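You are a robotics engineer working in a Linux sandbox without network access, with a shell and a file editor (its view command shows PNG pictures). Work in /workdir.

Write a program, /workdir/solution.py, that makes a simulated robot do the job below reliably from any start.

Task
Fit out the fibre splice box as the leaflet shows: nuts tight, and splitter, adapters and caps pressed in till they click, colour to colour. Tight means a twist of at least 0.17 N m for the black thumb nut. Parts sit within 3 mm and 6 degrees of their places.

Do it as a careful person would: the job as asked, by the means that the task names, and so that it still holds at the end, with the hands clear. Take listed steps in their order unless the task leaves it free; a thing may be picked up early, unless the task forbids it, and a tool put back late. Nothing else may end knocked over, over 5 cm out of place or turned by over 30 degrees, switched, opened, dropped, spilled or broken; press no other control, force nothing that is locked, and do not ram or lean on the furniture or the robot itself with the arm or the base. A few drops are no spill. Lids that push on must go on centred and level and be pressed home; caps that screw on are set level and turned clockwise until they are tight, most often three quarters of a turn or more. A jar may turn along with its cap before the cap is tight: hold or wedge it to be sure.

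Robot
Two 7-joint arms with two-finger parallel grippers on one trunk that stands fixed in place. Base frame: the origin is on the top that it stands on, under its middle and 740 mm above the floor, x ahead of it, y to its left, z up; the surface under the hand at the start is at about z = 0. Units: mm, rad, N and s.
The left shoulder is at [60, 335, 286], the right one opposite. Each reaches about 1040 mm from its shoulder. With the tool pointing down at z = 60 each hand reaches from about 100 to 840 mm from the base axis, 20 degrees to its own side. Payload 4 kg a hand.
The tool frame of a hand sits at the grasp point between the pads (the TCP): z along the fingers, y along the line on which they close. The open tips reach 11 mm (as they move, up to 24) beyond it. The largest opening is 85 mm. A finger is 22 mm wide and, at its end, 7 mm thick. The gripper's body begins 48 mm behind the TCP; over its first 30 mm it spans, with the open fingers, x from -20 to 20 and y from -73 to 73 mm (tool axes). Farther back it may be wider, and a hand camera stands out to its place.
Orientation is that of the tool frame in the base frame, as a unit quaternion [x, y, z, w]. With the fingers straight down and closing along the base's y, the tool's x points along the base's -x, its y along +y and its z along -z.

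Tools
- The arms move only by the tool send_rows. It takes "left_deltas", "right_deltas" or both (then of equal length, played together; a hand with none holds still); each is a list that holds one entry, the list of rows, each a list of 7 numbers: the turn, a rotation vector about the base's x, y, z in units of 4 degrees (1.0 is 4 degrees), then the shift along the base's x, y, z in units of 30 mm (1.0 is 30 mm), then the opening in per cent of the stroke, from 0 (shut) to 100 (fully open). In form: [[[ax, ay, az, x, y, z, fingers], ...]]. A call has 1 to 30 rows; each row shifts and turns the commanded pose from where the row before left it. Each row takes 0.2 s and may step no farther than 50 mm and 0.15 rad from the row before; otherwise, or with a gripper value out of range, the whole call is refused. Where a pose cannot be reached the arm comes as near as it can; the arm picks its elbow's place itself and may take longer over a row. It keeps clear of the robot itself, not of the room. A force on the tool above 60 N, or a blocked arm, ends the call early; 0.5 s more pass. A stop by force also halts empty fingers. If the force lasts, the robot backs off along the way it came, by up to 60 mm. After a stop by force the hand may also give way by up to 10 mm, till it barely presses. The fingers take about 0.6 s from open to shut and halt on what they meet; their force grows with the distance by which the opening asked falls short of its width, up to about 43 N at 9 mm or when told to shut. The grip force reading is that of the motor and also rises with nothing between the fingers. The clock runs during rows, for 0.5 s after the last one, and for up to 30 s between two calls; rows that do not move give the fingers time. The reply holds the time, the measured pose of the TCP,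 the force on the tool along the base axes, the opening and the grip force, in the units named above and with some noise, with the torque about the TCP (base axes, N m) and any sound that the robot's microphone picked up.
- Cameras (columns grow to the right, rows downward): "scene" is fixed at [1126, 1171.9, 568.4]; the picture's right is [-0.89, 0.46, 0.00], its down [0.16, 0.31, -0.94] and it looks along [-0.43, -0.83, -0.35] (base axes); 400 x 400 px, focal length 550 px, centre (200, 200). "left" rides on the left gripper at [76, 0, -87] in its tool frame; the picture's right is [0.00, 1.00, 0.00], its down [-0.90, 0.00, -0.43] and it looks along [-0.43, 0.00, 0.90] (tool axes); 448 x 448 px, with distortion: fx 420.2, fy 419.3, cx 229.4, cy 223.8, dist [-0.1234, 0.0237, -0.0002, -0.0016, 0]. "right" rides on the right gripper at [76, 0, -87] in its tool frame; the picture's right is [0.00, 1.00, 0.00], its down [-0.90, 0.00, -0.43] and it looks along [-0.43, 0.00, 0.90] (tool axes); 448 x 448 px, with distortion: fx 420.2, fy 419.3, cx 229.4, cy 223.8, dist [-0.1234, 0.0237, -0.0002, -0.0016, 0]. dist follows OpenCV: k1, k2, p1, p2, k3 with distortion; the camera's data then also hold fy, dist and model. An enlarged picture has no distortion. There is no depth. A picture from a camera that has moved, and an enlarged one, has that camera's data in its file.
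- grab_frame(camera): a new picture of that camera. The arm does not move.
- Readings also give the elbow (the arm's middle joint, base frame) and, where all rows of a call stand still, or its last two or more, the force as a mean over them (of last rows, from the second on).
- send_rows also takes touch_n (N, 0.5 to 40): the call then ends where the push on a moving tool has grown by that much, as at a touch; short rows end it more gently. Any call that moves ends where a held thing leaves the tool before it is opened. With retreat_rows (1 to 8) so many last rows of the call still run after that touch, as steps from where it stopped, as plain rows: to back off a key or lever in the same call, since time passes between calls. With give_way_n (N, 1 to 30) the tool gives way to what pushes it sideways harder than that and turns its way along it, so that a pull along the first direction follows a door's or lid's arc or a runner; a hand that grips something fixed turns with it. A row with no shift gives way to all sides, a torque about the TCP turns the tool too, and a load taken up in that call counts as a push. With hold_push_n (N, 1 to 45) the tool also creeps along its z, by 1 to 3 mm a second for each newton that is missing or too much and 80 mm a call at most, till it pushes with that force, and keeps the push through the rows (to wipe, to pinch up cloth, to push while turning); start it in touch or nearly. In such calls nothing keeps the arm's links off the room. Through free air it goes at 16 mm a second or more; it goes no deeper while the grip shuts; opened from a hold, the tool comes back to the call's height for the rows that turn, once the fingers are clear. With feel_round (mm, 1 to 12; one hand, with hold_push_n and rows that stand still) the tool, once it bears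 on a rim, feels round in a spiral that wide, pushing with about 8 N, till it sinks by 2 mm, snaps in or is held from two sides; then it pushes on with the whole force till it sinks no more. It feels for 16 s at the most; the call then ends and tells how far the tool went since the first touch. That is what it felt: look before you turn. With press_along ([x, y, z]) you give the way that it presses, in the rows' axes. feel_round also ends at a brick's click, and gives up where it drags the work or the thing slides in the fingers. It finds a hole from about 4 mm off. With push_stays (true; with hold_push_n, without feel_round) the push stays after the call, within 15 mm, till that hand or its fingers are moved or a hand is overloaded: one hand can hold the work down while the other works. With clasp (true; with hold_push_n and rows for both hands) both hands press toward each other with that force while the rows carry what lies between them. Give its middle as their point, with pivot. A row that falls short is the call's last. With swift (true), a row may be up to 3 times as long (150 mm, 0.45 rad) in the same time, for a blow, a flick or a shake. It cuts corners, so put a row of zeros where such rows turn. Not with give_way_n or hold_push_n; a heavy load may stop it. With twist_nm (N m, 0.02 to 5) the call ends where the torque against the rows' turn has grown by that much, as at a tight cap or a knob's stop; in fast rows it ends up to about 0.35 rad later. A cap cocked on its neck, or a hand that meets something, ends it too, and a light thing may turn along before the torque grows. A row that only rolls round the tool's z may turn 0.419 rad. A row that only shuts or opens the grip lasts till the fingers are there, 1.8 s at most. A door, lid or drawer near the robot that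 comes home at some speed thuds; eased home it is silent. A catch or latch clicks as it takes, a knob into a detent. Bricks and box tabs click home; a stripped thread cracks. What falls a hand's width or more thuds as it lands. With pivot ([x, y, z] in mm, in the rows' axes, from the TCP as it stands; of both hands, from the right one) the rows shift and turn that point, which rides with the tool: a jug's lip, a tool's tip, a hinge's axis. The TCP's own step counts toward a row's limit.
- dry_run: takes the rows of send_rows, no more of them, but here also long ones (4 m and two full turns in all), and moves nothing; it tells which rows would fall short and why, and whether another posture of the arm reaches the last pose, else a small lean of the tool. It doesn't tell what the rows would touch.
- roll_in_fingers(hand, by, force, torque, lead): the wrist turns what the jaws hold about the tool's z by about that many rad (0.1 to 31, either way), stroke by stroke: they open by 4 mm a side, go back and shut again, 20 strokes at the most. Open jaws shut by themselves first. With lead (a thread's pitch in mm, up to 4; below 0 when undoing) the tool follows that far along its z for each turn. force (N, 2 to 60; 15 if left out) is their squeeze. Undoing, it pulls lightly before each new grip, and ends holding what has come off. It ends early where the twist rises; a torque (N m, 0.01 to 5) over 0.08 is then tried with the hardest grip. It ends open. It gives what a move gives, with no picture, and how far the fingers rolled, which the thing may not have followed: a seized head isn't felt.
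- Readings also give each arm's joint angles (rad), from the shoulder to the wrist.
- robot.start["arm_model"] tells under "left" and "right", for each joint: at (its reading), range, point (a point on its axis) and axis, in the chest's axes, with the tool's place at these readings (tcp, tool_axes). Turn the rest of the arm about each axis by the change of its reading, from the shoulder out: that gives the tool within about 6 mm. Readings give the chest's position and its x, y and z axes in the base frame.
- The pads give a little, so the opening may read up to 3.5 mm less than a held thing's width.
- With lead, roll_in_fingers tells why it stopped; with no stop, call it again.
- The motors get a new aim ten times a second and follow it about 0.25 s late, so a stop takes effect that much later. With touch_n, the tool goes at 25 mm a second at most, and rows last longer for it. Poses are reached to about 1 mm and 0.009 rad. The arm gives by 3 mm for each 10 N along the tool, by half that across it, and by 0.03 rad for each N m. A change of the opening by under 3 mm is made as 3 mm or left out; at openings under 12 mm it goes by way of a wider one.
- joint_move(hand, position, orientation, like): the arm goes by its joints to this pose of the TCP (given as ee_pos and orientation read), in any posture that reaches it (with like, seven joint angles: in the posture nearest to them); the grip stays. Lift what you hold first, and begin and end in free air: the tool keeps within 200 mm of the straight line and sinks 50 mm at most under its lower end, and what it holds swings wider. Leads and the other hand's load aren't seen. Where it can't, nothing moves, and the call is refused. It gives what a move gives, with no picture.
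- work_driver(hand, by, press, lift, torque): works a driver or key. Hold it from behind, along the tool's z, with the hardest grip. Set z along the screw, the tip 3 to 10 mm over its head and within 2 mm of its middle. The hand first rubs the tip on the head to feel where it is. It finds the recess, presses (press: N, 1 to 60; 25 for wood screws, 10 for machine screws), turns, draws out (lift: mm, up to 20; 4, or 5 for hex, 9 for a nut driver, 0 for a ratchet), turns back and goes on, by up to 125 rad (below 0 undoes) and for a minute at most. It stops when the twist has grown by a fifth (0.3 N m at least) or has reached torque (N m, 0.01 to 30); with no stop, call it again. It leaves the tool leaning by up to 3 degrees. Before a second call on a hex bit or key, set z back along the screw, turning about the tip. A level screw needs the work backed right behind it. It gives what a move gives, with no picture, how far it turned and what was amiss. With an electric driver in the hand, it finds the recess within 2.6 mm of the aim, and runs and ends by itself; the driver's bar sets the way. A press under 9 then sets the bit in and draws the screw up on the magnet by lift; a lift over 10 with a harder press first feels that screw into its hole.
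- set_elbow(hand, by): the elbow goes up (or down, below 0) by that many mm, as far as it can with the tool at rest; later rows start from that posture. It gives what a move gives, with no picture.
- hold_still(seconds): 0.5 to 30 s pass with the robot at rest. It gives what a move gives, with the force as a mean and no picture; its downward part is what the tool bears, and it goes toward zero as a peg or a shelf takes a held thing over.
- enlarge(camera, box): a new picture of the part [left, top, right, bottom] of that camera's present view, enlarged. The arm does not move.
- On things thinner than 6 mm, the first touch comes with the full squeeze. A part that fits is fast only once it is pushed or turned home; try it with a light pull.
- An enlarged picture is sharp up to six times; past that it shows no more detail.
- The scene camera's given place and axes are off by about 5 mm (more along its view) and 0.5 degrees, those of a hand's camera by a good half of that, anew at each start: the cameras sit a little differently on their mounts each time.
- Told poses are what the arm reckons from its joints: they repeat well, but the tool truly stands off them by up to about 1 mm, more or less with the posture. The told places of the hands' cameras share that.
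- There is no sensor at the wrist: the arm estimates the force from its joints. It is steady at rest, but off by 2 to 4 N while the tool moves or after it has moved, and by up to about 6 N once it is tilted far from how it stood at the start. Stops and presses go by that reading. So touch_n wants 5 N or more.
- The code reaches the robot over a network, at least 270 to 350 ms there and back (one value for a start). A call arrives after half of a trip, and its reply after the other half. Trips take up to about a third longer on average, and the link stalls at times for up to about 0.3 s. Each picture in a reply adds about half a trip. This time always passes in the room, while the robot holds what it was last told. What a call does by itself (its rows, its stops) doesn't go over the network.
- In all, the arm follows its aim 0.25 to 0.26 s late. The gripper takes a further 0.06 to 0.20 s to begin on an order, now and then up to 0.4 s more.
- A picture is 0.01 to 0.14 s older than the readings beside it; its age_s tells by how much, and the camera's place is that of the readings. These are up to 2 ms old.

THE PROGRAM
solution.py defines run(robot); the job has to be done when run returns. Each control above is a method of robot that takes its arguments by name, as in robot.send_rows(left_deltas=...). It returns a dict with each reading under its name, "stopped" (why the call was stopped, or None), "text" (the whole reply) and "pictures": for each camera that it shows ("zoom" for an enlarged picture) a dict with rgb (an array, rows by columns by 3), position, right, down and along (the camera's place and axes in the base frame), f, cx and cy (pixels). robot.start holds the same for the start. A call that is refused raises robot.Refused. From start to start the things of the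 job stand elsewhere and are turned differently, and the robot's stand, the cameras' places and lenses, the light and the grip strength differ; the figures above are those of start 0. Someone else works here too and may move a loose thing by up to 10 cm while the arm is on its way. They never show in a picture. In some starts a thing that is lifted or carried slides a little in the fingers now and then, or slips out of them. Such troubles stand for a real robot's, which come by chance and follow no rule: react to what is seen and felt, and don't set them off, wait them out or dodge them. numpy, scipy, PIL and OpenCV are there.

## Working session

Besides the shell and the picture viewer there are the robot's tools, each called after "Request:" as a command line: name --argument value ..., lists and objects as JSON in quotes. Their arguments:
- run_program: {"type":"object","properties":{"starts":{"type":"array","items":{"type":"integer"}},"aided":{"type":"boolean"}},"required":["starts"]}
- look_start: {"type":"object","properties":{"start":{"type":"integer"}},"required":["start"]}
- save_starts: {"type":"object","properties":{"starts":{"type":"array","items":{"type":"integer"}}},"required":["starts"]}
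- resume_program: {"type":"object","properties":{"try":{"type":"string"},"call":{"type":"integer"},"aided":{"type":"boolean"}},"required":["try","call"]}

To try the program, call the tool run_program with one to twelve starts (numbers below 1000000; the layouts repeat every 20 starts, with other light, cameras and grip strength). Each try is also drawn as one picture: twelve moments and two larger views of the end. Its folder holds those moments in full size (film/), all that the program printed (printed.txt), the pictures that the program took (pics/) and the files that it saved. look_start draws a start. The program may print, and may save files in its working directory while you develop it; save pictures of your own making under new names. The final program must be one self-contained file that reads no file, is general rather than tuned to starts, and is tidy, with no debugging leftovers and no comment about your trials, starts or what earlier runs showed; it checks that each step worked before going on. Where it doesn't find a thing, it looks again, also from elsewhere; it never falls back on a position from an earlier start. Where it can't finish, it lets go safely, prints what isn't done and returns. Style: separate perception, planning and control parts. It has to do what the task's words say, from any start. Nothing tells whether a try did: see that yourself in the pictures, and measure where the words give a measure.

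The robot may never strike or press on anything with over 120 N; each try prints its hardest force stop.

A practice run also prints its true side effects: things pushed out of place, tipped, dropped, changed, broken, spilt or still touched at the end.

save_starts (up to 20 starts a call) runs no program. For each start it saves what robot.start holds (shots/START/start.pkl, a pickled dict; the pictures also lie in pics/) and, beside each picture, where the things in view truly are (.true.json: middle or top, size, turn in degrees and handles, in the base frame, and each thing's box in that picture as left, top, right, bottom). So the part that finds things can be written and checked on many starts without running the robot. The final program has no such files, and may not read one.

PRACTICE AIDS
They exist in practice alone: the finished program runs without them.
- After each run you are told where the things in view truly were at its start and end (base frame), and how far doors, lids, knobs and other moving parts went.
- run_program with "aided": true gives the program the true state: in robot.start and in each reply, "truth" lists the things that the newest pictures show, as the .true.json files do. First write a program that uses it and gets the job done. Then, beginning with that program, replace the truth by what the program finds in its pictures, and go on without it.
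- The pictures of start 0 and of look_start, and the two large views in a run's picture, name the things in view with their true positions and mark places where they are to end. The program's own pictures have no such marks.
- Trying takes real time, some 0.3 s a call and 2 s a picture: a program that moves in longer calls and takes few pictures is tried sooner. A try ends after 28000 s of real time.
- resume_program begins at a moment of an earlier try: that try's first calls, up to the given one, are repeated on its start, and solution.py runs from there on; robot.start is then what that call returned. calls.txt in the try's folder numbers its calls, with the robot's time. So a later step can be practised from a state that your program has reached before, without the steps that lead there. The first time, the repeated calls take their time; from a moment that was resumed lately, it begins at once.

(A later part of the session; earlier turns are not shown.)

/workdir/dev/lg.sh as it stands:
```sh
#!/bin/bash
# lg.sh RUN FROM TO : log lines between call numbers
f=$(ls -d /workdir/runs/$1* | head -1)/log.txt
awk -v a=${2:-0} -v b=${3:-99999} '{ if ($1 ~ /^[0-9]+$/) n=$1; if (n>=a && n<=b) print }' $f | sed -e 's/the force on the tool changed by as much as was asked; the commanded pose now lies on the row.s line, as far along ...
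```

Request:
run_program --starts '[220,223,224,226,228,229,230,231,234,235,238,239]' --aided true

```text
start 220: the program ran to its end; ended at 2127 s after 1156 calls; force stops 0; side effects: sb red adapter on the floor; picture: runs/030_start220/film.png
truly, at the start (base frame, mm): splice box base middle [490.0, -20.0, 35.0], turned 90.0 degrees; cable grommet middle [373.0, 197.0, 13.0], turned 169.0 degrees; cable grommet middle [431.0, 420.0, 13.0], turned 7.0 degrees; slack fibre drum middle [653.0, -170.0, 13.0], turned -154.0 degrees; blue splice cassette middle [517.0, -301.0, 6.0], turned 111.0 degrees; orange splice cassette middle [343.0, -122.0, 6.0], turned 99.0 degrees; green splice cassette middle [626.0, -324.0, 6.0], turned 85.0 degrees; cassette cover middle [360.0, -374.0, 9.0], turned -25.0 degrees; blue bulkhead adapter middle [622.0, 415.0, 12.0], turned 14.0 degrees; blue sealing cap middle [506.0, 360.0, 9.0], turned -39.0 degrees; green bulkhead adapter middle [686.0, 60.0, 12.0], turned 21.0 degrees; green sealing cap middle [433.0, 307.0, 9.0], turned -123.0 degrees; red bulkhead adapter middle [628.0, 73.0, 12.0], turned -105.0 degrees; red sealing cap middle [630.0, -44.0, 9.0], turned -126.0 degrees; yellow bulkhead adapter middle [336.0, 95.0, 12.0], turned -22.0 degrees; yellow sealing cap middle [600.0, 240.0, 9.0], turned 81.0 degrees
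truly, at the end (base frame, mm): splice box base middle [489.0, -20.0, 35.0], turned 90.0 degrees; cable grommet middle [509.0, -148.0, 19.0], turned 90.0 degrees; cable grommet middle [510.0, 108.0, 19.0], turned 90.0 degrees; slack fibre drum middle [501.0, -80.0, 19.0], turned -139.0 degrees; blue splice cassette middle [438.0, -19.0, 26.0], turned 90.0 degrees; orange splice cassette middle [437.0, -21.0, 38.0], turned 90.0 degrees; green splice cassette middle [438.0, -19.0, 50.0], turned 90.0 degrees; cassette cover middle [438.0, -20.0, 65.0], turned 90.0 degrees; blue bulkhead adapter middle [553.0, -92.0, 32.0], turned -149.0 degrees; blue sealing cap middle [554.0, -92.0, 47.0], turned -8.0 degrees; green bulkhead adapter middle [554.0, -44.0, 32.0], turned -83.0 degrees; green sealing cap middle [554.0, -44.0, 47.0], turned -125.0 degrees; red bulkhead adapter middle [833.0, 65.0, -728.0], turned 75.0 degrees; red sealing cap middle [630.0, -44.0, 9.0], turned -126.0 degrees; yellow bulkhead adapter middle [554.0, 52.0, 32.0], turned 77.0 degrees; yellow sealing cap middle [554.0, 52.0, 47.0], turned 98.0 degrees
199 Trying again: the thumb nut left the fingers.
301 Trying again: the drum left the fingers.
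457 Trying again: the grommet left the fingers.
556 Trying again: the blue adapter left the fingers.
639 Trying again: the green adapter left the fingers.
724 Trying again: the red adapter left the fingers.
766 Trying again: the red adapter was not found.
811 Trying again: the red adapter was not found.
844 Trying again: the red adapter was not found.
889 Trying again: the red adapter was not found.
922 Trying again: the red adapter was not found.
922 SKIP red adapter
962 Trying again: the yellow adapter left the fingers.
1028 Trying again: the blue cap left the fingers.
1156 The splice box is fitted out.

start 223: the program ran to its end; ended at 1847 s after 977 calls; force stops 0; side effects: none; picture: runs/030_start223/film.png
truly, at the start (base frame, mm): splice box base middle [490.0, -20.0, 35.0], turned 90.0 degrees; cable grommet middle [541.0, 412.0, 13.0], turned 7.0 degrees; cable grommet middle [663.0, 221.0, 13.0], turned 124.0 degrees; slack fibre drum middle [379.0, -262.0, 13.0], turned -7.0 degrees; blue splice cassette middle [558.0, -269.0, 6.0], turned 88.0 degrees; orange splice cassette middle [476.0, -302.0, 6.0], turned 85.0 degrees; green splice cassette middle [638.0, -229.0, 6.0], turned 93.0 degrees; cassette cover middle [258.0, -343.0, 9.0], turned -122.0 degrees; blue bulkhead adapter middle [400.0, 243.0, 12.0], turned -128.0 degrees; blue sealing cap middle [343.0, 317.0, 9.0], turned 104.0 degrees; green bulkhead adapter middle [650.0, 315.0, 12.0], turned -42.0 degrees; green sealing cap middle [497.0, 260.0, 9.0], turned -139.0 degrees; red bulkhead adapter middle [659.0, 26.0, 12.0], turned 3.0 degrees; red sealing cap middle [462.0, 399.0, 9.0], turned 120.0 degrees; yellow bulkhead adapter middle [359.0, -29.0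, 12.0], turned -44.0 degrees; yellow sealing cap middle [521.0, 146.0, 9.0], turned -90.0 degrees
truly, at the end (base frame, mm): splice box base middle [489.0, -20.0, 35.0], turned 90.0 degrees; cable grommet middle [509.0, 108.0, 19.0], turned 90.0 degrees; cable grommet middle [510.0, -148.0, 19.0], turned 90.0 degrees; slack fibre drum middle [502.0, -80.0, 19.0], turned -56.0 degrees; blue splice cassette middle [438.0, -19.0, 26.0], turned 90.0 degrees; orange splice cassette middle [437.0, -19.0, 38.0], turned 90.0 degrees; green splice cassette middle [437.0, -19.0, 50.0], turned 90.0 degrees; cassette cover middle [437.0, -21.0, 65.0], turned -90.0 degrees; blue bulkhead adapter middle [553.0, -92.0, 32.0], turned -151.0 degrees; blue sealing cap middle [553.0, -92.0, 47.0], turned -61.0 degrees; green bulkhead adapter middle [553.0, -44.0, 32.0], turned -150.0 degrees; green sealing cap middle [553.0, -44.0, 47.0], turned -119.0 degrees; red bulkhead adapter middle [553.0, 4.0, 32.0], turned -150.0 degrees; red sealing cap middle [553.0, 4.0, 47.0], turned 139.0 degrees; yellow bulkhead adapter middle [553.0, 52.0, 32.0], turned 66.0 degrees; yellow sealing cap middle [553.0, 52.0, 47.0], turned -1.0 degrees
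87 Trying again: the blue cassette left the fingers.
228 Trying again: the thumb nut left the fingers.
626 Trying again: the yellow adapter left the fingers.
655 Trying again: the yellow adapter left the fingers.
754 Trying again: the blue cap left the fingers.
929 Trying again: the yellow cap left the fingers.
977 The splice box is fitted out.

start 224: the program ran to its end; ended at 2216 s after 1212 calls; force stops 0; side effects: none; picture: runs/030_start224/film.png
truly, at the start (base frame, mm): splice box base middle [512.0, -18.0, 35.0], turned 91.0 degrees; cable grommet middle [600.0, 281.0, 13.0], turned -8.0 degrees; cable grommet middle [426.0, 354.0, 13.0], turned -17.0 degrees; slack fibre drum middle [329.0, -23.0, 13.0], turned 55.0 degrees; blue splice cassette middle [543.0, -273.0, 6.0], turned 83.0 degrees; orange splice cassette middle [438.0, -270.0, 6.0], turned 100.0 degrees; green splice cassette middle [636.0, -265.0, 6.0], turned 93.0 degrees; cassette cover middle [256.0, -309.0, 9.0], turned -177.0 degrees; blue bulkhead adapter middle [689.0, 321.0, 12.0], turned 116.0 degrees; blue sealing cap middle [666.0, 424.0, 9.0], turned 162.0 degrees; green bulkhead adapter middle [453.0, 298.0, 12.0], turned 110.0 degrees; green sealing cap middle [424.0, 418.0, 9.0], turned 7.0 degrees; red bulkhead adapter middle [531.0, 345.0, 12.0], turned -160.0 degrees; red sealing cap middle [450.0, 232.0, 9.0], turned 102.0 degrees; yellow bulkhead adapter middle [591.0, 349.0, 12.0], turned -2.0 degrees; yellow sealing cap middle [531.0, 151.0, 9.0], turned 66.0 degrees
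truly, at the end (base frame, mm): splice box base middle [512.0, -19.0, 35.0], turned 91.0 degrees; cable grommet middle [534.0, -147.0, 19.0], turned 91.0 degrees; cable grommet middle [530.0, 109.0, 19.0], turned 91.0 degrees; slack fibre drum middle [525.0, -79.0, 19.0], turned 14.0 degrees; blue splice cassette middle [460.0, -19.0, 26.0], turned 91.0 degrees; orange splice cassette middle [460.0, -19.0, 38.0], turned -89.0 degrees; green splice cassette middle [460.0, -18.0, 50.0], turned 91.0 degrees; cassette cover middle [461.0, -19.0, 65.0], turned 91.0 degrees; blue bulkhead adapter middle [577.0, -90.0, 32.0], turned -149.0 degrees; blue sealing cap middle [577.0, -90.0, 47.0], turned -59.0 degrees; green bulkhead adapter middle [576.0, -42.0, 32.0], turned -149.0 degrees; green sealing cap middle [576.0, -42.0, 47.0], turned 42.0 degrees; red bulkhead adapter middle [576.0, 6.0, 32.0], turned 118.0 degrees; red sealing cap middle [576.0, 6.0, 47.0], turned 111.0 degrees; yellow bulkhead adapter middle [575.0, 54.0, 32.0], turned 81.0 degrees; yellow sealing cap middle [575.0, 54.0, 47.0], turned 136.0 degrees
107 Trying again: the orange cassette did not come between the fingers.
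250 Trying again: the thumb nut left the fingers.
425 Trying again: the grommet left the fingers.
587 Trying again: the red adapter left the fingers.
636 Trying again: the red adapter left the fingers.
788 Trying again: the yellow adapter left the fingers.
899 Trying again: the blue cap left the fingers.
951 Trying again: the blue cap left the fingers.
1140 Trying again: the yellow cap left the fingers.
1212 The splice box is fitted out.

start 226: the program ran to its end; ended at 3255 s after 1725 calls; force stops 0; side effects: none; picture: runs/030_start226/film.png
truly, at the start (base frame, mm): splice box base middle [440.0, -16.0, 35.0], turned 75.0 degrees; cable grommet middle [672.0, 121.0, 13.0], turned -94.0 degrees; cable grommet middle [682.0, 337.0, 13.0], turned -41.0 degrees; slack fibre drum middle [618.0, -72.0, 13.0], turned 154.0 degrees; blue splice cassette middle [556.0, -276.0, 6.0], turned 89.0 degrees; orange splice cassette middle [462.0, -297.0, 6.0], turned -89.0 degrees; green splice cassette middle [652.0, -309.0, 6.0], turned 76.0 degrees; cassette cover middle [261.0, -332.0, 9.0], turned -74.0 degrees; blue bulkhead adapter middle [655.0, 217.0, 12.0], turned 166.0 degrees; blue sealing cap middle [514.0, 320.0, 9.0], turned 162.0 degrees; green bulkhead adapter middle [646.0, 71.0, 12.0], turned -79.0 degrees; green sealing cap middle [381.0, 306.0, 9.0], turned -117.0 degrees; red bulkhead adapter middle [307.0, 322.0, 12.0], turned 58.0 degrees; red sealing cap middle [429.0, 395.0, 9.0], turned -108.0 degrees; yellow bulkhead adapter middle [645.0, 418.0, 12.0], turned -58.0 degrees; yellow sealing cap middle [341.0, 213.0, 9.0], turned 162.0 degrees
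truly, at the end (base frame, mm): splice box base middle [438.0, -15.0, 35.0], turned 74.0 degrees; cable grommet middle [424.0, -143.0, 19.0], turned 74.0 degrees; cable grommet middle [491.0, 103.0, 19.0], turned -105.0 degrees; slack fibre drum middle [434.0, -76.0, 19.0], turned 97.0 degrees; blue splice cassette middle [389.0, 0.0, 26.0], turned 74.0 degrees; orange splice cassette middle [389.0, 0.0, 38.0], turned -105.0 degrees; green splice cassette middle [388.0, 1.0, 50.0], turned 74.0 degrees; cassette cover middle [389.0, -1.0, 65.0], turned -106.0 degrees; blue bulkhead adapter middle [481.0, -101.0, 32.0], turned -150.0 degrees; blue sealing cap middle [481.0, -101.0, 47.0], turned 154.0 degrees; green bulkhead adapter middle [494.0, -55.0, 32.0], turned 149.0 degrees; green sealing cap middle [494.0, -55.0, 47.0], turned -103.0 degrees; red bulkhead adapter middle [507.0, -9.0, 32.0], turned 119.0 degrees; red sealing cap middle [507.0, -9.0, 47.0], turned 42.0 degrees; yellow bulkhead adapter middle [519.0, 38.0, 31.0], turned -158.0 degrees; yellow sealing cap middle [519.0, 38.0, 47.0], turned 174.0 degrees
174 Trying again: the cover left the fingers.
246 Trying again: the thumb nut left the fingers.
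280 Trying again: the thumb nut has slid in the fingers.
387 Trying again: the thumb nut left the fingers.
416 Trying again: the thumb nut has slid in the fingers.
562 Trying again: the splitter left the fingers.
614 Trying again: the splitter has slid in the fingers.
768 Trying again: the grommet does not go in.
772 Trying again: the grommet left the fingers.
843 Trying again: the grommet left the fingers.
913 Trying again: the grommet did not come between the fingers.
1025 Trying again: the green adapter left the fingers.
1185 Trying again: the yellow adapter left the fingers.
1274 Trying again: the blue cap left the fingers.
1309 Trying again: the blue cap could not be taken hold of where it lay.
1358 Trying again: the blue cap could not be taken hold of where it lay.
1389 Trying again: the blue cap could not be taken hold of where it lay.
1421 Trying again: the blue cap could not be taken hold of where it lay.
1557 Trying again: the green cap left the fingers.
1626 Trying again: the red cap left the fingers.
1725 The splice box is fitted out.

start 228: the program ran to its end; ended at 2630 s after 1471 calls; force stops 0; side effects: sb red cap on the floor; picture: runs/030_start228/film.png
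truly, at the start (base frame, mm): splice box base middle [469.0, -39.0, 35.0], turned 88.0 degrees; cable grommet middle [666.0, 56.0, 13.0], turned -140.0 degrees; cable grommet middle [408.0, 235.0, 13.0], turned -157.0 degrees; slack fibre drum middle [620.0, -43.0, 13.0], turned 55.0 degrees; blue splice cassette middle [538.0, -281.0, 6.0], turned 85.0 degrees; orange splice cassette middle [459.0, -275.0, 6.0], turned 90.0 degrees; green splice cassette middle [636.0, -269.0, 6.0], turned -89.0 degrees; cassette cover middle [235.0, -307.0, 9.0], turned -141.0 degrees; blue bulkhead adapter middle [473.0, 140.0, 12.0], turned -22.0 degrees; blue sealing cap middle [600.0, 52.0, 9.0], turned 78.0 degrees; green bulkhead adapter middle [314.0, 294.0, 12.0], turned -168.0 degrees; green sealing cap middle [405.0, 122.0, 9.0], turned -80.0 degrees; red bulkhead adapter middle [323.0, 79.0, 12.0], turned 9.0 degrees; red sealing cap middle [575.0, 227.0, 9.0], turned 164.0 degrees; yellow bulkhead adapter middle [568.0, 318.0, 12.0], turned -167.0 degrees; yellow sealing cap middle [412.0, 356.0, 9.0], turned 134.0 degrees
truly, at the end (base frame, mm): splice box base middle [468.0, -39.0, 35.0], turned 88.0 degrees; cable grommet middle [483.0, -168.0, 19.0], turned -92.0 degrees; cable grommet middle [494.0, 88.0, 19.0], turned -92.0 degrees; slack fibre drum middle [477.0, -99.0, 19.0], turned 9.0 degrees; blue splice cassette middle [417.0, -36.0, 26.0], turned 88.0 degrees; orange splice cassette middle [416.0, -36.0, 38.0], turned -92.0 degrees; green splice cassette middle [417.0, -36.0, 50.0], turned -92.0 degrees; cassette cover middle [417.0, -37.0, 65.0], turned -93.0 degrees; blue bulkhead adapter middle [529.0, -114.0, 32.0], turned 86.0 degrees;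 blue sealing cap middle [529.0, -114.0, 47.0], turned 51.0 degrees; green bulkhead adapter middle [531.0, -66.0, 32.0], turned 8.0 degrees; green sealing cap middle [531.0, -66.0, 47.0], turned 42.0 degrees; red bulkhead adapter middle [533.0, -18.0, 32.0], turned 147.0 degrees; red sealing cap middle [1231.0, -219.0, -731.0], turned -82.0 degrees; yellow bulkhead adapter middle [535.0, 30.0, 32.0], turned -112.0 degrees; yellow sealing cap middle [535.0, 30.0, 47.0], turned -175.0 degrees
111 Trying again: the orange cassette left the fingers.
202 Trying again: the cover has slid in the fingers.
382 Trying again: the splitter left the fingers.
535 Trying again: the blue adapter left the fingers.
645 Trying again: the green adapter left the fingers.
774 Trying again: the yellow adapter left the fingers.
844 Trying again: the yellow adapter left the fingers.
978 Trying again: the green cap has slid in the fingers.
1016 Trying again: the green cap left the fingers.
1080 Trying again: the green cap could not be taken hold of where it lay.
1193 Trying again: the red cap left the fingers.
1243 Trying again: the red cap was not found.
1288 Trying again: the red cap was not found.
1321 Trying again: the red cap was not found.
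1366 Trying again: the red cap was not found.
1399 Trying again: the red cap was not found.
1399 SKIP red cap
1421 Trying again: the yellow cap left the fingers.
1471 The splice box is fitted out.

start 229: the program ran to its end; ended at 2108 s after 1072 calls; force stops 0; side effects: none; picture: runs/030_start229/film.png
truly, at the start (base frame, mm): splice box base middle [410.0, 42.0, 35.0], turned -95.0 degrees; cable grommet middle [643.0, 358.0, 13.0], turned 125.0 degrees; cable grommet middle [501.0, 305.0, 13.0], turned -145.0 degrees; slack fibre drum middle [557.0, -92.0, 13.0], turned -6.0 degrees; blue splice cassette middle [541.0, -222.0, 6.0], turned -98.0 degrees; orange splice cassette middle [447.0, -232.0, 6.0], turned 99.0 degrees; green splice cassette middle [632.0, -233.0, 6.0], turned 91.0 degrees; cassette cover middle [353.0, -251.0, 9.0], turned -82.0 degrees; blue bulkhead adapter middle [528.0, 462.0, 12.0], turned 80.0 degrees; blue sealing cap middle [540.0, 376.0, 9.0], turned -66.0 degrees; green bulkhead adapter middle [567.0, 44.0, 12.0], turned 143.0 degrees; green sealing cap middle [350.0, 364.0, 9.0], turned 100.0 degrees; red bulkhead adapter middle [336.0, 258.0, 12.0], turned 20.0 degrees; red sealing cap middle [674.0, 208.0, 9.0], turned 28.0 degrees; yellow bulkhead adapter middle [403.0, 342.0, 12.0], turned -149.0 degrees; yellow sealing cap middle [394.0, 424.0, 9.0], turned 103.0 degrees
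truly, at the end (base frame, mm): splice box base middle [410.0, 42.0, 35.0], turned -95.0 degrees; cable grommet middle [379.0, -84.0, 19.0], turned 85.0 degrees; cable grommet middle [402.0, 171.0, 19.0], turned -95.0 degrees; slack fibre drum middle [403.0, 104.0, 19.0], turned -62.0 degrees; blue splice cassette middle [462.0, 39.0, 26.0], turned -95.0 degrees; orange splice cassette middle [462.0, 39.0, 38.0], turned 85.0 degrees; green splice cassette middle [462.0, 39.0, 50.0], turned 85.0 degrees; cassette cover middle [462.0, 38.0, 65.0], turned -95.0 degrees; blue bulkhead adapter middle [353.0, 120.0, 32.0], turned -146.0 degrees; blue sealing cap middle [353.0, 120.0, 47.0], turned -38.0 degrees; green bulkhead adapter middle [348.0, 72.0, 32.0], turned -166.0 degrees; green sealing cap middle [348.0, 72.0, 47.0], turned 73.0 degrees; red bulkhead adapter middle [344.0, 24.0, 32.0], turned -57.0 degrees; red sealing cap middle [344.0, 24.0, 47.0], turned 61.0 degrees; yellow bulkhead adapter middle [340.0, -24.0, 32.0], turned -89.0 degrees; yellow sealing cap middle [340.0, -24.0, 47.0], turned 152.0 degrees
199 Trying again: the thumb nut left the fingers.
322 Trying again: the drum left the fingers.
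518 Trying again: the blue adapter left the fingers.
626 Trying again: the green adapter left the fingers.
723 Trying again: the red adapter left the fingers.
806 Trying again: the yellow adapter left the fingers.
951 Trying again: the red cap left the fingers.
1014 Trying again: the yellow cap left the fingers.
1072 The splice box is fitted out.

start 230: the program ran to its end; ended at 2188 s after 1159 calls; force stops 0; side effects: none; picture: runs/030_start230/film.png
truly, at the start (base frame, mm): splice box base middle [554.0, -3.0, 35.0], turned 83.0 degrees; cable grommet middle [370.0, 231.0, 13.0], turned 89.0 degrees; cable grommet middle [198.0, 236.0, 13.0], turned -40.0 degrees; slack fibre drum middle [376.0, -129.0, 13.0], turned 41.0 degrees; blue splice cassette middle [551.0, -251.0, 6.0], turned 91.0 degrees; orange splice cassette middle [408.0, -234.0, 6.0], turned -17.0 degrees; green splice cassette middle [626.0, -274.0, 6.0], turned 89.0 degrees; cassette cover middle [414.0, -366.0, 9.0], turned -157.0 degrees; blue bulkhead adapter middle [253.0, 381.0, 12.0], turned 129.0 degrees; blue sealing cap middle [656.0, 325.0, 9.0], turned 1.0 degrees; green bulkhead adapter middle [583.0, 254.0, 12.0], turned 155.0 degrees; green sealing cap middle [336.0, 118.0, 9.0], turned 124.0 degrees; red bulkhead adapter middle [655.0, 258.0, 12.0], turned -110.0 degrees; red sealing cap middle [603.0, 343.0, 9.0], turned -14.0 degrees; yellow bulkhead adapter middle [582.0, 406.0, 12.0], turned 142.0 degrees; yellow sealing cap middle [460.0, 255.0, 9.0], turned 130.0 degrees
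truly, at the end (base frame, mm): splice box base middle [554.0, -3.0, 35.0], turned 83.0 degrees; cable grommet middle [559.0, -133.0, 19.0], turned 84.0 degrees; cable grommet middle [588.0, 122.0, 19.0], turned 83.0 degrees; slack fibre drum middle [558.0, -64.0, 19.0], turned -6.0 degrees; blue splice cassette middle [502.0, 3.0, 26.0], turned 84.0 degrees; orange splice cassette middle [502.0, 3.0, 38.0], turned 84.0 degrees; green splice cassette middle [503.0, 4.0, 50.0], turned 83.0 degrees; cassette cover middle [503.0, 2.0, 65.0], turned -97.0 degrees; blue sealing cap middle [609.0, -83.0, 47.0], turned 22.0 degrees; green bulkhead adapter middle [614.0, -35.0, 32.0], turned -155.0 degrees; green sealing cap middle [614.0, -35.0, 47.0], turned 16.0 degrees; red bulkhead adapter middle [620.0, 13.0, 32.0], turned 151.0 degrees; red sealing cap middle [620.0, 13.0, 47.0], turned 53.0 degrees; yellow bulkhead adapter middle [626.0, 60.0, 32.0], turned -142.0 degrees; yellow sealing cap middle [626.0, 60.0, 47.0], turned 149.0 degrees; splitter module middle [570.0, 35.0, 16.0], turned 84.0 degrees
136 Trying again: the green cassette left the fingers.
263 Trying again: the thumb nut left the fingers.
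350 Trying again: the drum left the fingers.
408 Trying again: the splitter left the fingers.
433 Trying again: the splitter did not come between the fingers.
594 Trying again: the blue adapter left the fingers.
619 Trying again: the blue adapter did not come between the fingers.
756 Trying again: the green adapter left the fingers.
838 Trying again: the red adapter left the fingers.
1159 The splice box is fitted out.

start 231: the program ran to its end; ended at 2700 s after 1591 calls; force stops 0; side effects: none; picture: runs/030_start231/film.png
truly, at the start (base frame, mm): splice box base middle [490.0, -70.0, 35.0], turned 90.0 degrees; cable grommet middle [522.0, 180.0, 13.0], turned 22.0 degrees; cable grommet middle [434.0, 373.0, 13.0], turned 62.0 degrees; slack fibre drum middle [677.0, 111.0, 13.0], turned -88.0 degrees; blue splice cassette middle [560.0, -363.0, 6.0], turned 92.0 degrees; orange splice cassette middle [480.0, -309.0, 6.0], turned 88.0 degrees; green splice cassette middle [641.0, -253.0, 6.0], turned 93.0 degrees; cassette cover middle [350.0, -326.0, 9.0], turned 8.0 degrees; blue bulkhead adapter middle [568.0, 233.0, 12.0], turned 25.0 degrees; blue sealing cap middle [336.0, 195.0, 9.0], turned 68.0 degrees; green bulkhead adapter middle [631.0, 206.0, 12.0], turned 9.0 degrees; green sealing cap middle [546.0, 347.0, 9.0], turned -107.0 degrees; red bulkhead adapter middle [669.0, 11.0, 12.0], turned 167.0 degrees; red sealing cap middle [345.0, 133.0, 9.0], turned -20.0 degrees; yellow bulkhead adapter middle [451.0, 290.0, 12.0], turned -74.0 degrees; yellow sealing cap middle [331.0, -112.0, 9.0], turned 60.0 degrees
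truly, at the end (base frame, mm): splice box base middle [490.0, -69.0, 35.0], turned 90.0 degrees; cable grommet middle [510.0, -197.0, 19.0], turned 90.0 degrees; cable grommet middle [511.0, 58.0, 19.0], turned 90.0 degrees; slack fibre drum middle [501.0, -129.0, 19.0], turned 15.0 degrees; blue splice cassette middle [438.0, -68.0, 26.0], turned 89.0 degrees; orange splice cassette middle [439.0, -69.0, 38.0], turned 90.0 degrees; green splice cassette middle [438.0, -68.0, 50.0], turned -91.0 degrees; cassette cover middle [438.0, -69.0, 65.0], turned 90.0 degrees; blue bulkhead adapter middle [553.0, -142.0, 32.0], turned 172.0 degrees; blue sealing cap middle [554.0, -142.0, 47.0], turned -130.0 degrees; green bulkhead adapter middle [554.0, -94.0, 32.0], turned 5.0 degrees; green sealing cap middle [554.0, -94.0, 47.0], turned 106.0 degrees; red bulkhead adapter middle [554.0, -46.0, 32.0], turned -25.0 degrees; red sealing cap middle [554.0, -46.0, 47.0], turned -21.0 degrees; yellow bulkhead adapter middle [554.0, 2.0, 32.0], turned -105.0 degrees; yellow sealing cap middle [554.0, 2.0, 47.0], turned -81.0 degrees
114 Trying again: the orange cassette left the fingers.
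165 Trying again: the green cassette did not come between the fingers.
365 Trying again: the splitter left the fingers.
467 Trying again: the grommet left the fingers.
523 Trying again: the blue adapter left the fingers.
553 Trying again: the blue adapter left the fingers.
615 Trying again: the blue adapter left the fingers.
816 Trying again: the red adapter left the fingers.
841 Trying again: the red adapter has slid in the fingers.
961 Trying again: the yellow adapter left the fingers.
982 Trying again: the yellow adapter did not come between the fingers.
1079 Trying again: the blue cap left the fingers.
1200 Trying again: the green cap left the fingers.
1324 Trying again: the yellow cap left the fingers.
1378 Trying again: the yellow cap left the fingers.
1420 Trying again: the box is not where it was.
1487 Trying again: the yellow cap left the fingers.
1591 The splice box is fitted out.

start 234: the program ran to its end; ended at 698 s after 329 calls; force stops 0; side effects: sb green cassette is still touched; picture: runs/030_start234/film.png
truly, at the start (base frame, mm): splice box base middle [489.0, -42.0, 35.0], turned 96.0 degrees; cable grommet middle [291.0, 177.0, 13.0], turned 169.0 degrees; cable grommet middle [416.0, 279.0, 13.0], turned -140.0 degrees; slack fibre drum middle [650.0, -6.0, 13.0], turned -131.0 degrees; blue splice cassette middle [547.0, -275.0, 6.0], turned 90.0 degrees; orange splice cassette middle [426.0, -296.0, 6.0], turned 95.0 degrees; green splice cassette middle [629.0, -317.0, 6.0], turned 85.0 degrees; cassette cover middle [268.0, -322.0, 9.0], turned 3.0 degrees; blue bulkhead adapter middle [339.0, 106.0, 12.0], turned -45.0 degrees; blue sealing cap middle [516.0, 371.0, 9.0], turned -101.0 degrees;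 green bulkhead adapter middle [650.0, 127.0, 12.0], turned 29.0 degrees; green sealing cap middle [324.0, 312.0, 9.0], turned 20.0 degrees; red bulkhead adapter middle [399.0, 334.0, 12.0], turned 139.0 degrees; red sealing cap middle [580.0, 126.0, 9.0], turned 72.0 degrees; yellow bulkhead adapter middle [311.0, -76.0, 12.0], turned -101.0 degrees; yellow sealing cap middle [357.0, 182.0, 9.0], turned -121.0 degrees
truly, at the end (base frame, mm): splice box base middle [489.0, -42.0, 35.0], turned 96.0 degrees; cable grommet middle [291.0, 177.0, 13.0], turned 169.0 degrees; cable grommet middle [416.0, 279.0, 13.0], turned -140.0 degrees; slack fibre drum middle [650.0, -6.0, 13.0], turned -131.0 degrees; blue splice cassette middle [438.0, -46.0, 26.0], turned 96.0 degrees; orange splice cassette middle [437.0, -46.0, 38.0], turned 96.0 degrees; green splice cassette middle [456.0, 507.0, 266.0], turned 120.0 degrees; cassette cover middle [268.0, -322.0, 9.0], turned 3.0 degrees; blue bulkhead adapter middle [339.0, 106.0, 12.0], turned -45.0 degrees; blue sealing cap middle [516.0, 371.0, 9.0], turned -101.0 degrees; green bulkhead adapter middle [650.0, 127.0, 12.0], turned 29.0 degrees; green sealing cap middle [324.0, 312.0, 9.0], turned 20.0 degrees; red bulkhead adapter middle [399.0, 334.0, 12.0], turned 139.0 degrees; red sealing cap middle [580.0, 126.0, 9.0], turned 72.0 degrees; yellow bulkhead adapter middle [311.0, -76.0, 12.0], turned -101.0 degrees; yellow sealing cap middle [357.0, 182.0, 9.0], turned -121.0 degrees
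87 Trying again: the blue cassette left the fingers.
142 Trying again: the blue cassette left the fingers.
275 Trying again: the green cassette left the fingers.
316 Trying again: there is no room to set the green cassette down.
317 Trying again: there is no room to set the green cassette down.
318 Trying again: there is no room to set the green cassette down.
319 Trying again: there is no room to set the green cassette down.
320 Trying again: there is no room to set the green cassette down.
320 SKIP green cassette
321 While leaving: there is no room to set the green cassette down.
329 Not done: cover, thumb nut, thumb nut, drum, splitter, grommet, grommet, blue adapter, green adapter, red adapter, yellow adapter, blue cap, green cap, red cap, yellow cap

start 235: the program ran to its end; ended at 2677 s after 2427 calls; force stops 0; side effects: none; picture: runs/030_start235/film.png
truly, at the start (base frame, mm): splice box base middle [480.0, 12.0, 35.0], turned 88.0 degrees; cable grommet middle [559.0, 466.0, 13.0], turned 69.0 degrees; cable grommet middle [304.0, 184.0, 13.0], turned -43.0 degrees; slack fibre drum middle [644.0, 93.0, 13.0], turned 146.0 degrees; blue splice cassette middle [557.0, -254.0, 6.0], turned 94.0 degrees; orange splice cassette middle [447.0, -272.0, 6.0], turned 78.0 degrees; green splice cassette middle [645.0, -233.0, 6.0], turned 81.0 degrees; cassette cover middle [287.0, -269.0, 9.0], turned -17.0 degrees; blue bulkhead adapter middle [325.0, -9.0, 12.0], turned -171.0 degrees; blue sealing cap middle [352.0, 163.0, 9.0], turned -110.0 degrees; green bulkhead adapter middle [559.0, 295.0, 12.0], turned -3.0 degrees; green sealing cap middle [677.0, 266.0, 9.0], turned -175.0 degrees; red bulkhead adapter middle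 [341.0, 451.0, 12.0], turned -174.0 degrees; red sealing cap middle [376.0, 333.0, 9.0], turned 52.0 degrees; yellow bulkhead adapter middle [670.0, 25.0, 12.0], turned 50.0 degrees; yellow sealing cap middle [494.0, 332.0, 9.0], turned 41.0 degrees
truly, at the end (base frame, mm): splice box base middle [481.0, 13.0, 35.0], turned 87.0 degrees; cable grommet middle [501.0, 281.0, 8.0], turned -34.0 degrees; cable grommet middle [495.0, -117.0, 19.0], turned -93.0 degrees; slack fibre drum middle [490.0, -48.0, 19.0], turned 159.0 degrees; blue splice cassette middle [429.0, 16.0, 26.0], turned 87.0 degrees; orange splice cassette middle [428.0, 16.0, 38.0], turned 88.0 degrees; green splice cassette middle [429.0, 15.0, 50.0], turned 87.0 degrees; cassette cover middle [428.0, 16.0, 65.0], turned 87.0 degrees; blue bulkhead adapter middle [325.0, -9.0, 12.0], turned -171.0 degrees; blue sealing cap middle [352.0, 163.0, 9.0], turned -110.0 degrees; green bulkhead adapter middle [559.0, 295.0, 12.0], turned -3.0 degrees; green sealing cap middle [677.0, 266.0, 9.0], turned -175.0 degrees; red bulkhead adapter middle [341.0, 451.0, 12.0], turned -174.0 degrees; red sealing cap middle [376.0, 333.0, 9.0], turned 52.0 degrees; yellow bulkhead adapter middle [670.0, 25.0, 12.0], turned 50.0 degrees; yellow sealing cap middle [488.0, 333.0, 9.0], turned 41.0 degrees
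164 Trying again: the cover left the fingers.
287 Trying again: the thumb nut left the fingers.
375 Trying again: the drum left the fingers.
503 Trying again: the splitter left the fingers.
638 Trying again: the grommet left the fingers.
989 Trying again: the grommet could not be turned the right way.
1348 Trying again: the grommet could not be turned the right way.
1682 Trying again: the grommet could not be turned the right way.
2030 Trying again: the grommet could not be turned the right way.
2402 Trying again: the grommet does not go in.
2402 SKIP grommet
2427 Not done: blue adapter, green adapter, red adapter, yellow adapter, blue cap, green cap, red cap, yellow cap

start 238: the program ran to its end; ended at 2848 s after 1574 calls; force stops 0; side effects: none; picture: runs/030_start238/film.png
truly, at the start (base frame, mm): splice box base middle [477.0, -83.0, 35.0], turned 82.0 degrees; cable grommet middle [359.0, 349.0, 13.0], turned 29.0 degrees; cable grommet middle [547.0, 238.0, 13.0], turned -37.0 degrees; slack fibre drum middle [670.0, -200.0, 13.0], turned -95.0 degrees; blue splice cassette middle [541.0, -331.0, 6.0], turned 92.0 degrees; orange splice cassette middle [441.0, -356.0, 6.0], turned 96.0 degrees; green splice cassette middle [622.0, -348.0, 6.0], turned 91.0 degrees; cassette cover middle [234.0, -343.0, 9.0], turned -171.0 degrees; blue bulkhead adapter middle [326.0, 94.0, 12.0], turned -163.0 degrees; blue sealing cap middle [337.0, 247.0, 9.0], turned -75.0 degrees; green bulkhead adapter middle [629.0, -56.0, 12.0], turned 23.0 degrees; green sealing cap middle [593.0, 271.0, 9.0], turned -153.0 degrees; red bulkhead adapter middle [318.0, -68.0, 12.0], turned -24.0 degrees; red sealing cap middle [330.0, 171.0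, 9.0], turned 131.0 degrees; yellow bulkhead adapter middle [657.0, -126.0, 12.0], turned -44.0 degrees; yellow sealing cap middle [614.0, 182.0, 9.0], turned -3.0 degrees
truly, at the end (base frame, mm): splice box base middle [477.0, -83.0, 35.0], turned 82.0 degrees; cable grommet middle [515.0, 41.0, 19.0], turned 82.0 degrees; cable grommet middle [479.0, -213.0, 19.0], turned 82.0 degrees; slack fibre drum middle [480.0, -144.0, 19.0], turned -124.0 degrees; blue splice cassette middle [426.0, -75.0, 26.0], turned 82.0 degrees; orange splice cassette middle [426.0, -75.0, 38.0], turned 82.0 degrees; green splice cassette middle [425.0, -75.0, 50.0], turned -98.0 degrees; cassette cover middle [426.0, -76.0, 65.0], turned 82.0 degrees; blue bulkhead adapter middle [531.0, -164.0, 32.0], turned 56.0 degrees; blue sealing cap middle [531.0, -164.0, 47.0], turned -75.0 degrees; green bulkhead adapter middle [537.0, -116.0, 32.0], turned 141.0 degrees; green sealing cap middle [537.0, -116.0, 47.0], turned -144.0 degrees; red bulkhead adapter middle [490.0, 92.0, 12.0], turned -136.0 degrees; red sealing cap middle [330.0, 171.0, 9.0], turned 131.0 degrees; yellow bulkhead adapter middle [551.0, -21.0, 32.0], turned -60.0 degrees; yellow sealing cap middle [551.0, -20.0, 47.0], turned 127.0 degrees
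135 Trying again: the green cassette did not come between the fingers.
196 Trying again: the cover has slid in the fingers.
295 Trying again: the thumb nut left the fingers.
329 Trying again: the thumb nut has slid in the fingers.
378 Trying again: the thumb nut left the fingers.
442 Trying again: the drum left the fingers.
524 Trying again: the splitter left the fingers.
585 Trying again: the grommet left the fingers.
683 Trying again: the grommet left the fingers.
761 Trying again: the blue adapter left the fingers.
912 Trying again: the red adapter left the fingers.
948 Trying again: the red adapter did not come between the fingers.
1009 Trying again: the red adapter did not come between the fingers.
1039 Trying again: the red adapter did not come between the fingers.
1068 Trying again: the red adapter could not be taken hold of where it lay.
1131 Trying again: the red adapter left the fingers.
1131 SKIP red adapter
1168 Trying again: the yellow adapter left the fingers.
1202 Trying again: the yellow adapter has slid in the fingers.
1285 Trying again: the yellow adapter left the fingers.
1340 Trying again: the yellow adapter has slid in the fingers.
1468 Trying again: the yellow cap left the fingers.
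1574 The splice box is fitted out.

start 239: the program ran to its end; ended at 2823 s after 1460 calls; force stops 0; side effects: none; picture: runs/030_start239/film.png
truly, at the start (base frame, mm): splice box base middle [403.0, -78.0, 35.0], turned 45.0 degrees; cable grommet middle [780.0, 17.0, 13.0], turned 149.0 degrees; cable grommet middle [766.0, 189.0, 13.0], turned -104.0 degrees; slack fibre drum middle [457.0, -239.0, 13.0], turned 25.0 degrees; blue splice cassette middle [272.0, -301.0, 6.0], turned 41.0 degrees; orange splice cassette middle [172.0, -230.0, 6.0], turned 79.0 degrees; green splice cassette middle [308.0, -393.0, 6.0], turned 56.0 degrees; cassette cover middle [68.0, -128.0, 9.0], turned -114.0 degrees; blue bulkhead adapter middle [279.0, 7.0, 12.0], turned -147.0 degrees; blue sealing cap middle [669.0, 227.0, 9.0], turned 127.0 degrees; green bulkhead adapter middle [733.0, 73.0, 12.0], turned 110.0 degrees; green sealing cap middle [603.0, -119.0, 9.0], turned -103.0 degrees; red bulkhead adapter middle [634.0, 62.0, 12.0], turned 146.0 degrees; red sealing cap middle [596.0, 109.0, 9.0], turned -132.0 degrees; yellow bulkhead adapter middle [220.0, -53.0, 12.0], turned -45.0 degrees; yellow sealing cap middle [344.0, 86.0, 9.0], turned 12.0 degrees
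truly, at the end (base frame, mm): splice box base middle [403.0, -78.0, 35.0], turned 45.0 degrees; cable grommet middle [327.0, -183.0, 19.0], turned 45.0 degrees; cable grommet middle [508.0, -1.0, 19.0], turned -135.0 degrees; slack fibre drum middle [369.0, -129.0, 19.0], turned 83.0 degrees; blue splice cassette middle [366.0, -40.0, 26.0], turned 45.0 degrees; orange splice cassette middle [366.0, -42.0, 38.0], turned 45.0 degrees; green splice cassette middle [366.0, -42.0, 50.0], turned -135.0 degrees; cassette cover middle [367.0, -42.0, 65.0], turned -135.0 degrees; blue bulkhead adapter middle [397.0, -174.0, 32.0], turned -37.0 degrees; blue sealing cap middle [397.0, -174.0, 47.0], turned 9.0 degrees; green bulkhead adapter middle [431.0, -140.0, 32.0], turned -74.0 degrees; green sealing cap middle [431.0, -140.0, 47.0], turned -113.0 degrees; red bulkhead adapter middle [465.0, -106.0, 32.0], turned 142.0 degrees; red sealing cap middle [394.0, -71.0, 16.0], turned -156.0 degrees; yellow bulkhead adapter middle [499.0, -72.0, 32.0], turned -83.0 degrees; yellow sealing cap middle [499.0, -72.0, 47.0], turned 27.0 degrees
155 Trying again: the green cassette has slid in the fingers.
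186 Trying again: the green cassette left the fingers.
376 Trying again: the thumb nut left the fingers.
443 Trying again: the drum left the fingers.
520 Trying again: the splitter left the fingers.
601 Trying again: the grommet left the fingers.
708 Trying again: the blue adapter left the fingers.
817 Trying again: the green adapter left the fingers.
876 Trying again: the red adapter left the fingers.
977 Trying again: the yellow adapter left the fingers.
1086 Trying again: the blue cap left the fingers.
1219 Trying again: the red cap is not where it was.
1249 Trying again: the red cap left the fingers.
1301 Trying again: the red cap could not be taken hold of where it lay.
1332 Trying again: the red cap could not be taken hold of where it lay.
1360 Trying again: the red cap could not be taken hold of where it lay.
1422 Trying again: the red cap could not be taken hold of where it lay.
1422 SKIP red cap
1460 The splice box is fitted out.
```

```bash
cd /workdir; W=230 dev/lg.sh 030_start234 270 330 | grep -v "^      err\|fit fit_held"
```

```text
271 541s r 4  [628.8, -317.4, 77.3] F [0.3, 0.1, 0.6] gap 56.0 42.4
273 544s r 6  [581.0, -249.3, 89.5] F [0.5, -1.4, 1.3] gap 56.0 42.5
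## DROP green cassette (469.1,-92.0,100.8 y94.1 z[-0. -0.  1.]) speed 70 box [-48.  25. 101.]
274 548s r 16  [455.2, -69.2, 121.6] F [1.4, -0.3, 1.8] gap 68.0 0.0
275 550s r 3  [455.3, -68.7, 121.0] F [0.7, -0.3, 1.7] gap 0.0 34.5
## Trying again: the green cassette left the fingers.
277 552s r 3  [438.0, -46.5, 125.2] F [-0.4, -0.7, 1.8] gap 68.4 0.1
279 554s r 3  [438.7, -47.1, 155.0] F [1.0, -0.2, 1.1] gap 68.4 0.1
     fit measure_box 280 [ 0.3 -0.1  0. ] [ 0.  0. -0.] support 0.94 
     fit is_on_seat 280 [ 0.7  0.9 -0.3] [ 0.1 -0.  -0.1] support 0.40 like 0.11
282 560s r 25  [461.6, -99.4, 239.9] F [-0.1, -0.2, 1.7] gap 85.2 0.0
283 563s r set_elbow {'by': 69.5589827542907} [461.6, -99.4, 240.1] F [-0.4, 1.0, 1.0] gap 85.2 0.1
286 568s r 13  [485.7, -70.2, 240.2] F [0.2, 0.9, 0.8] gap 85.2 0.0
289 571s r 10  [470.4, -43.6, 239.9] F [0.4, -0.1, 0.2] gap 85.2 0.1
   stock [284, 287, 290] 0 []
   fallen [284, 287, 290] green cassette [455. -69.  20.] 160 (454.9,-69.3,20.0 y0.0 z[0. 0. 1.]) -> (478.2,-103.1,31.7 y91.2 z[0.21 0.09 0.97]) [('TRUE', [482.0, -102.0, 41.0], 91.0, 44)]
293 594s r 8  [466.7, -142.3, 141.6] F [0.4, 0.3, -0.7] gap 85.2 0.0
296 596s r 4  [535.5, -141.6, 127.2] F [1.6, 0.0, -0.4] gap 85.2 0.1
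   fallen [284, 287, 290, 294, 297] green cassette [ 478. -103.   32.] 20 (478.2,-103.1,31.7 y91.2 z[0.21 0.09 0.97]) -> (481.4,-102.1,41.7 y91.1 z[0.7  0.07 0.72]) [('TRUE', [482.0, -102.0, 41.0], 91.0, 44)]
300 629s r 11  [470.1, -480.6, 319.7] F [1.7, 0.1, -0.6] gap 85.2 0.1
303 633s l 11  [440.8, 71.2, 215.6] F [2.7, 2.2, 0.1] gap 84.8 0.1
304 635s l 8  [423.1, -173.5, 153.6] F [3.8, 1.8, 0.8] gap 84.8 0.2
307 638s l 4  [375.4, -177.5, 103.1] F [2.4, 1.8, 1.2] gap 84.8 0.0
   fallen [284, 287, 290, 305, 308] green cassette [ 481. -102.   42.] 20 (481.4,-102.1,41.7 y91.1 z[0.7  0.07 0.72]) -> (481.7,-102.1,42.7 y91.3 z[0.69 0.07 0.72]) [('TRUE', [482.0, -102.0, 41.0], 91.0, 44)]
   pick left MAKESHIFT w 12 play 14 cost 5.0 (456.5,-148.5,71.8 y-73.2 z[ 0.66  0.33 -0.67])
311 668s l 4  [424.0, -164.3, 105.3] F [3.5, 0.9, -0.2] gap 26.4 0.0
312 669s l 2  [437.4, -157.8, 90.6] F [3.8, 1.6, 1.2] gap 26.4 0.1
313 672s l 8 {'touch_n': 8} [456.4, -148.5, 71.4] F [4.4, 2.2, 1.8] gap 26.4 0.1
314 673s l 1  [456.3, -148.7, 71.7] F [4.2, 2.1, 2.0] gap 11.6 42.8
315 675s l 4  [456.9, -148.9, 127.0] F [3.5, 3.5, -0.6] gap 11.6 42.7
## Trying again: there is no room to set the green cassette down.
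## Trying again: there is no room to set the green cassette down.
## Trying again: there is no room to set the green cassette down.
## Trying again: there is no room to set the green cassette down.
## Trying again: there is no room to set the green cassette down.
## SKIP green cassette
## While leaving: there is no room to set the green cassette down.
324 686s l 16  [461.1, 52.6, 188.5] F [2.2, 0.3, -0.7] gap 11.6 42.6
325 693s l 30  [469.7, 453.7, 311.4] F [3.8, 0.4, -0.7] gap 11.6 42.7
326 695s l 4  [470.3, 480.6, 319.3] F [2.6, -0.5, 0.0] gap 11.6 42.3
329 698s r 3  [470.1, -480.4, 319.6] F [1.4, 0.1, -0.5] gap 85.2 0.0
## Not done: cover, thumb nut, thumb nut, drum, splitter, grommet, grommet, blue adapter, green adapter, red adapter, yellow adapter, blue cap, green cap, red cap, yellow cap
real 1014 cpu 233
```

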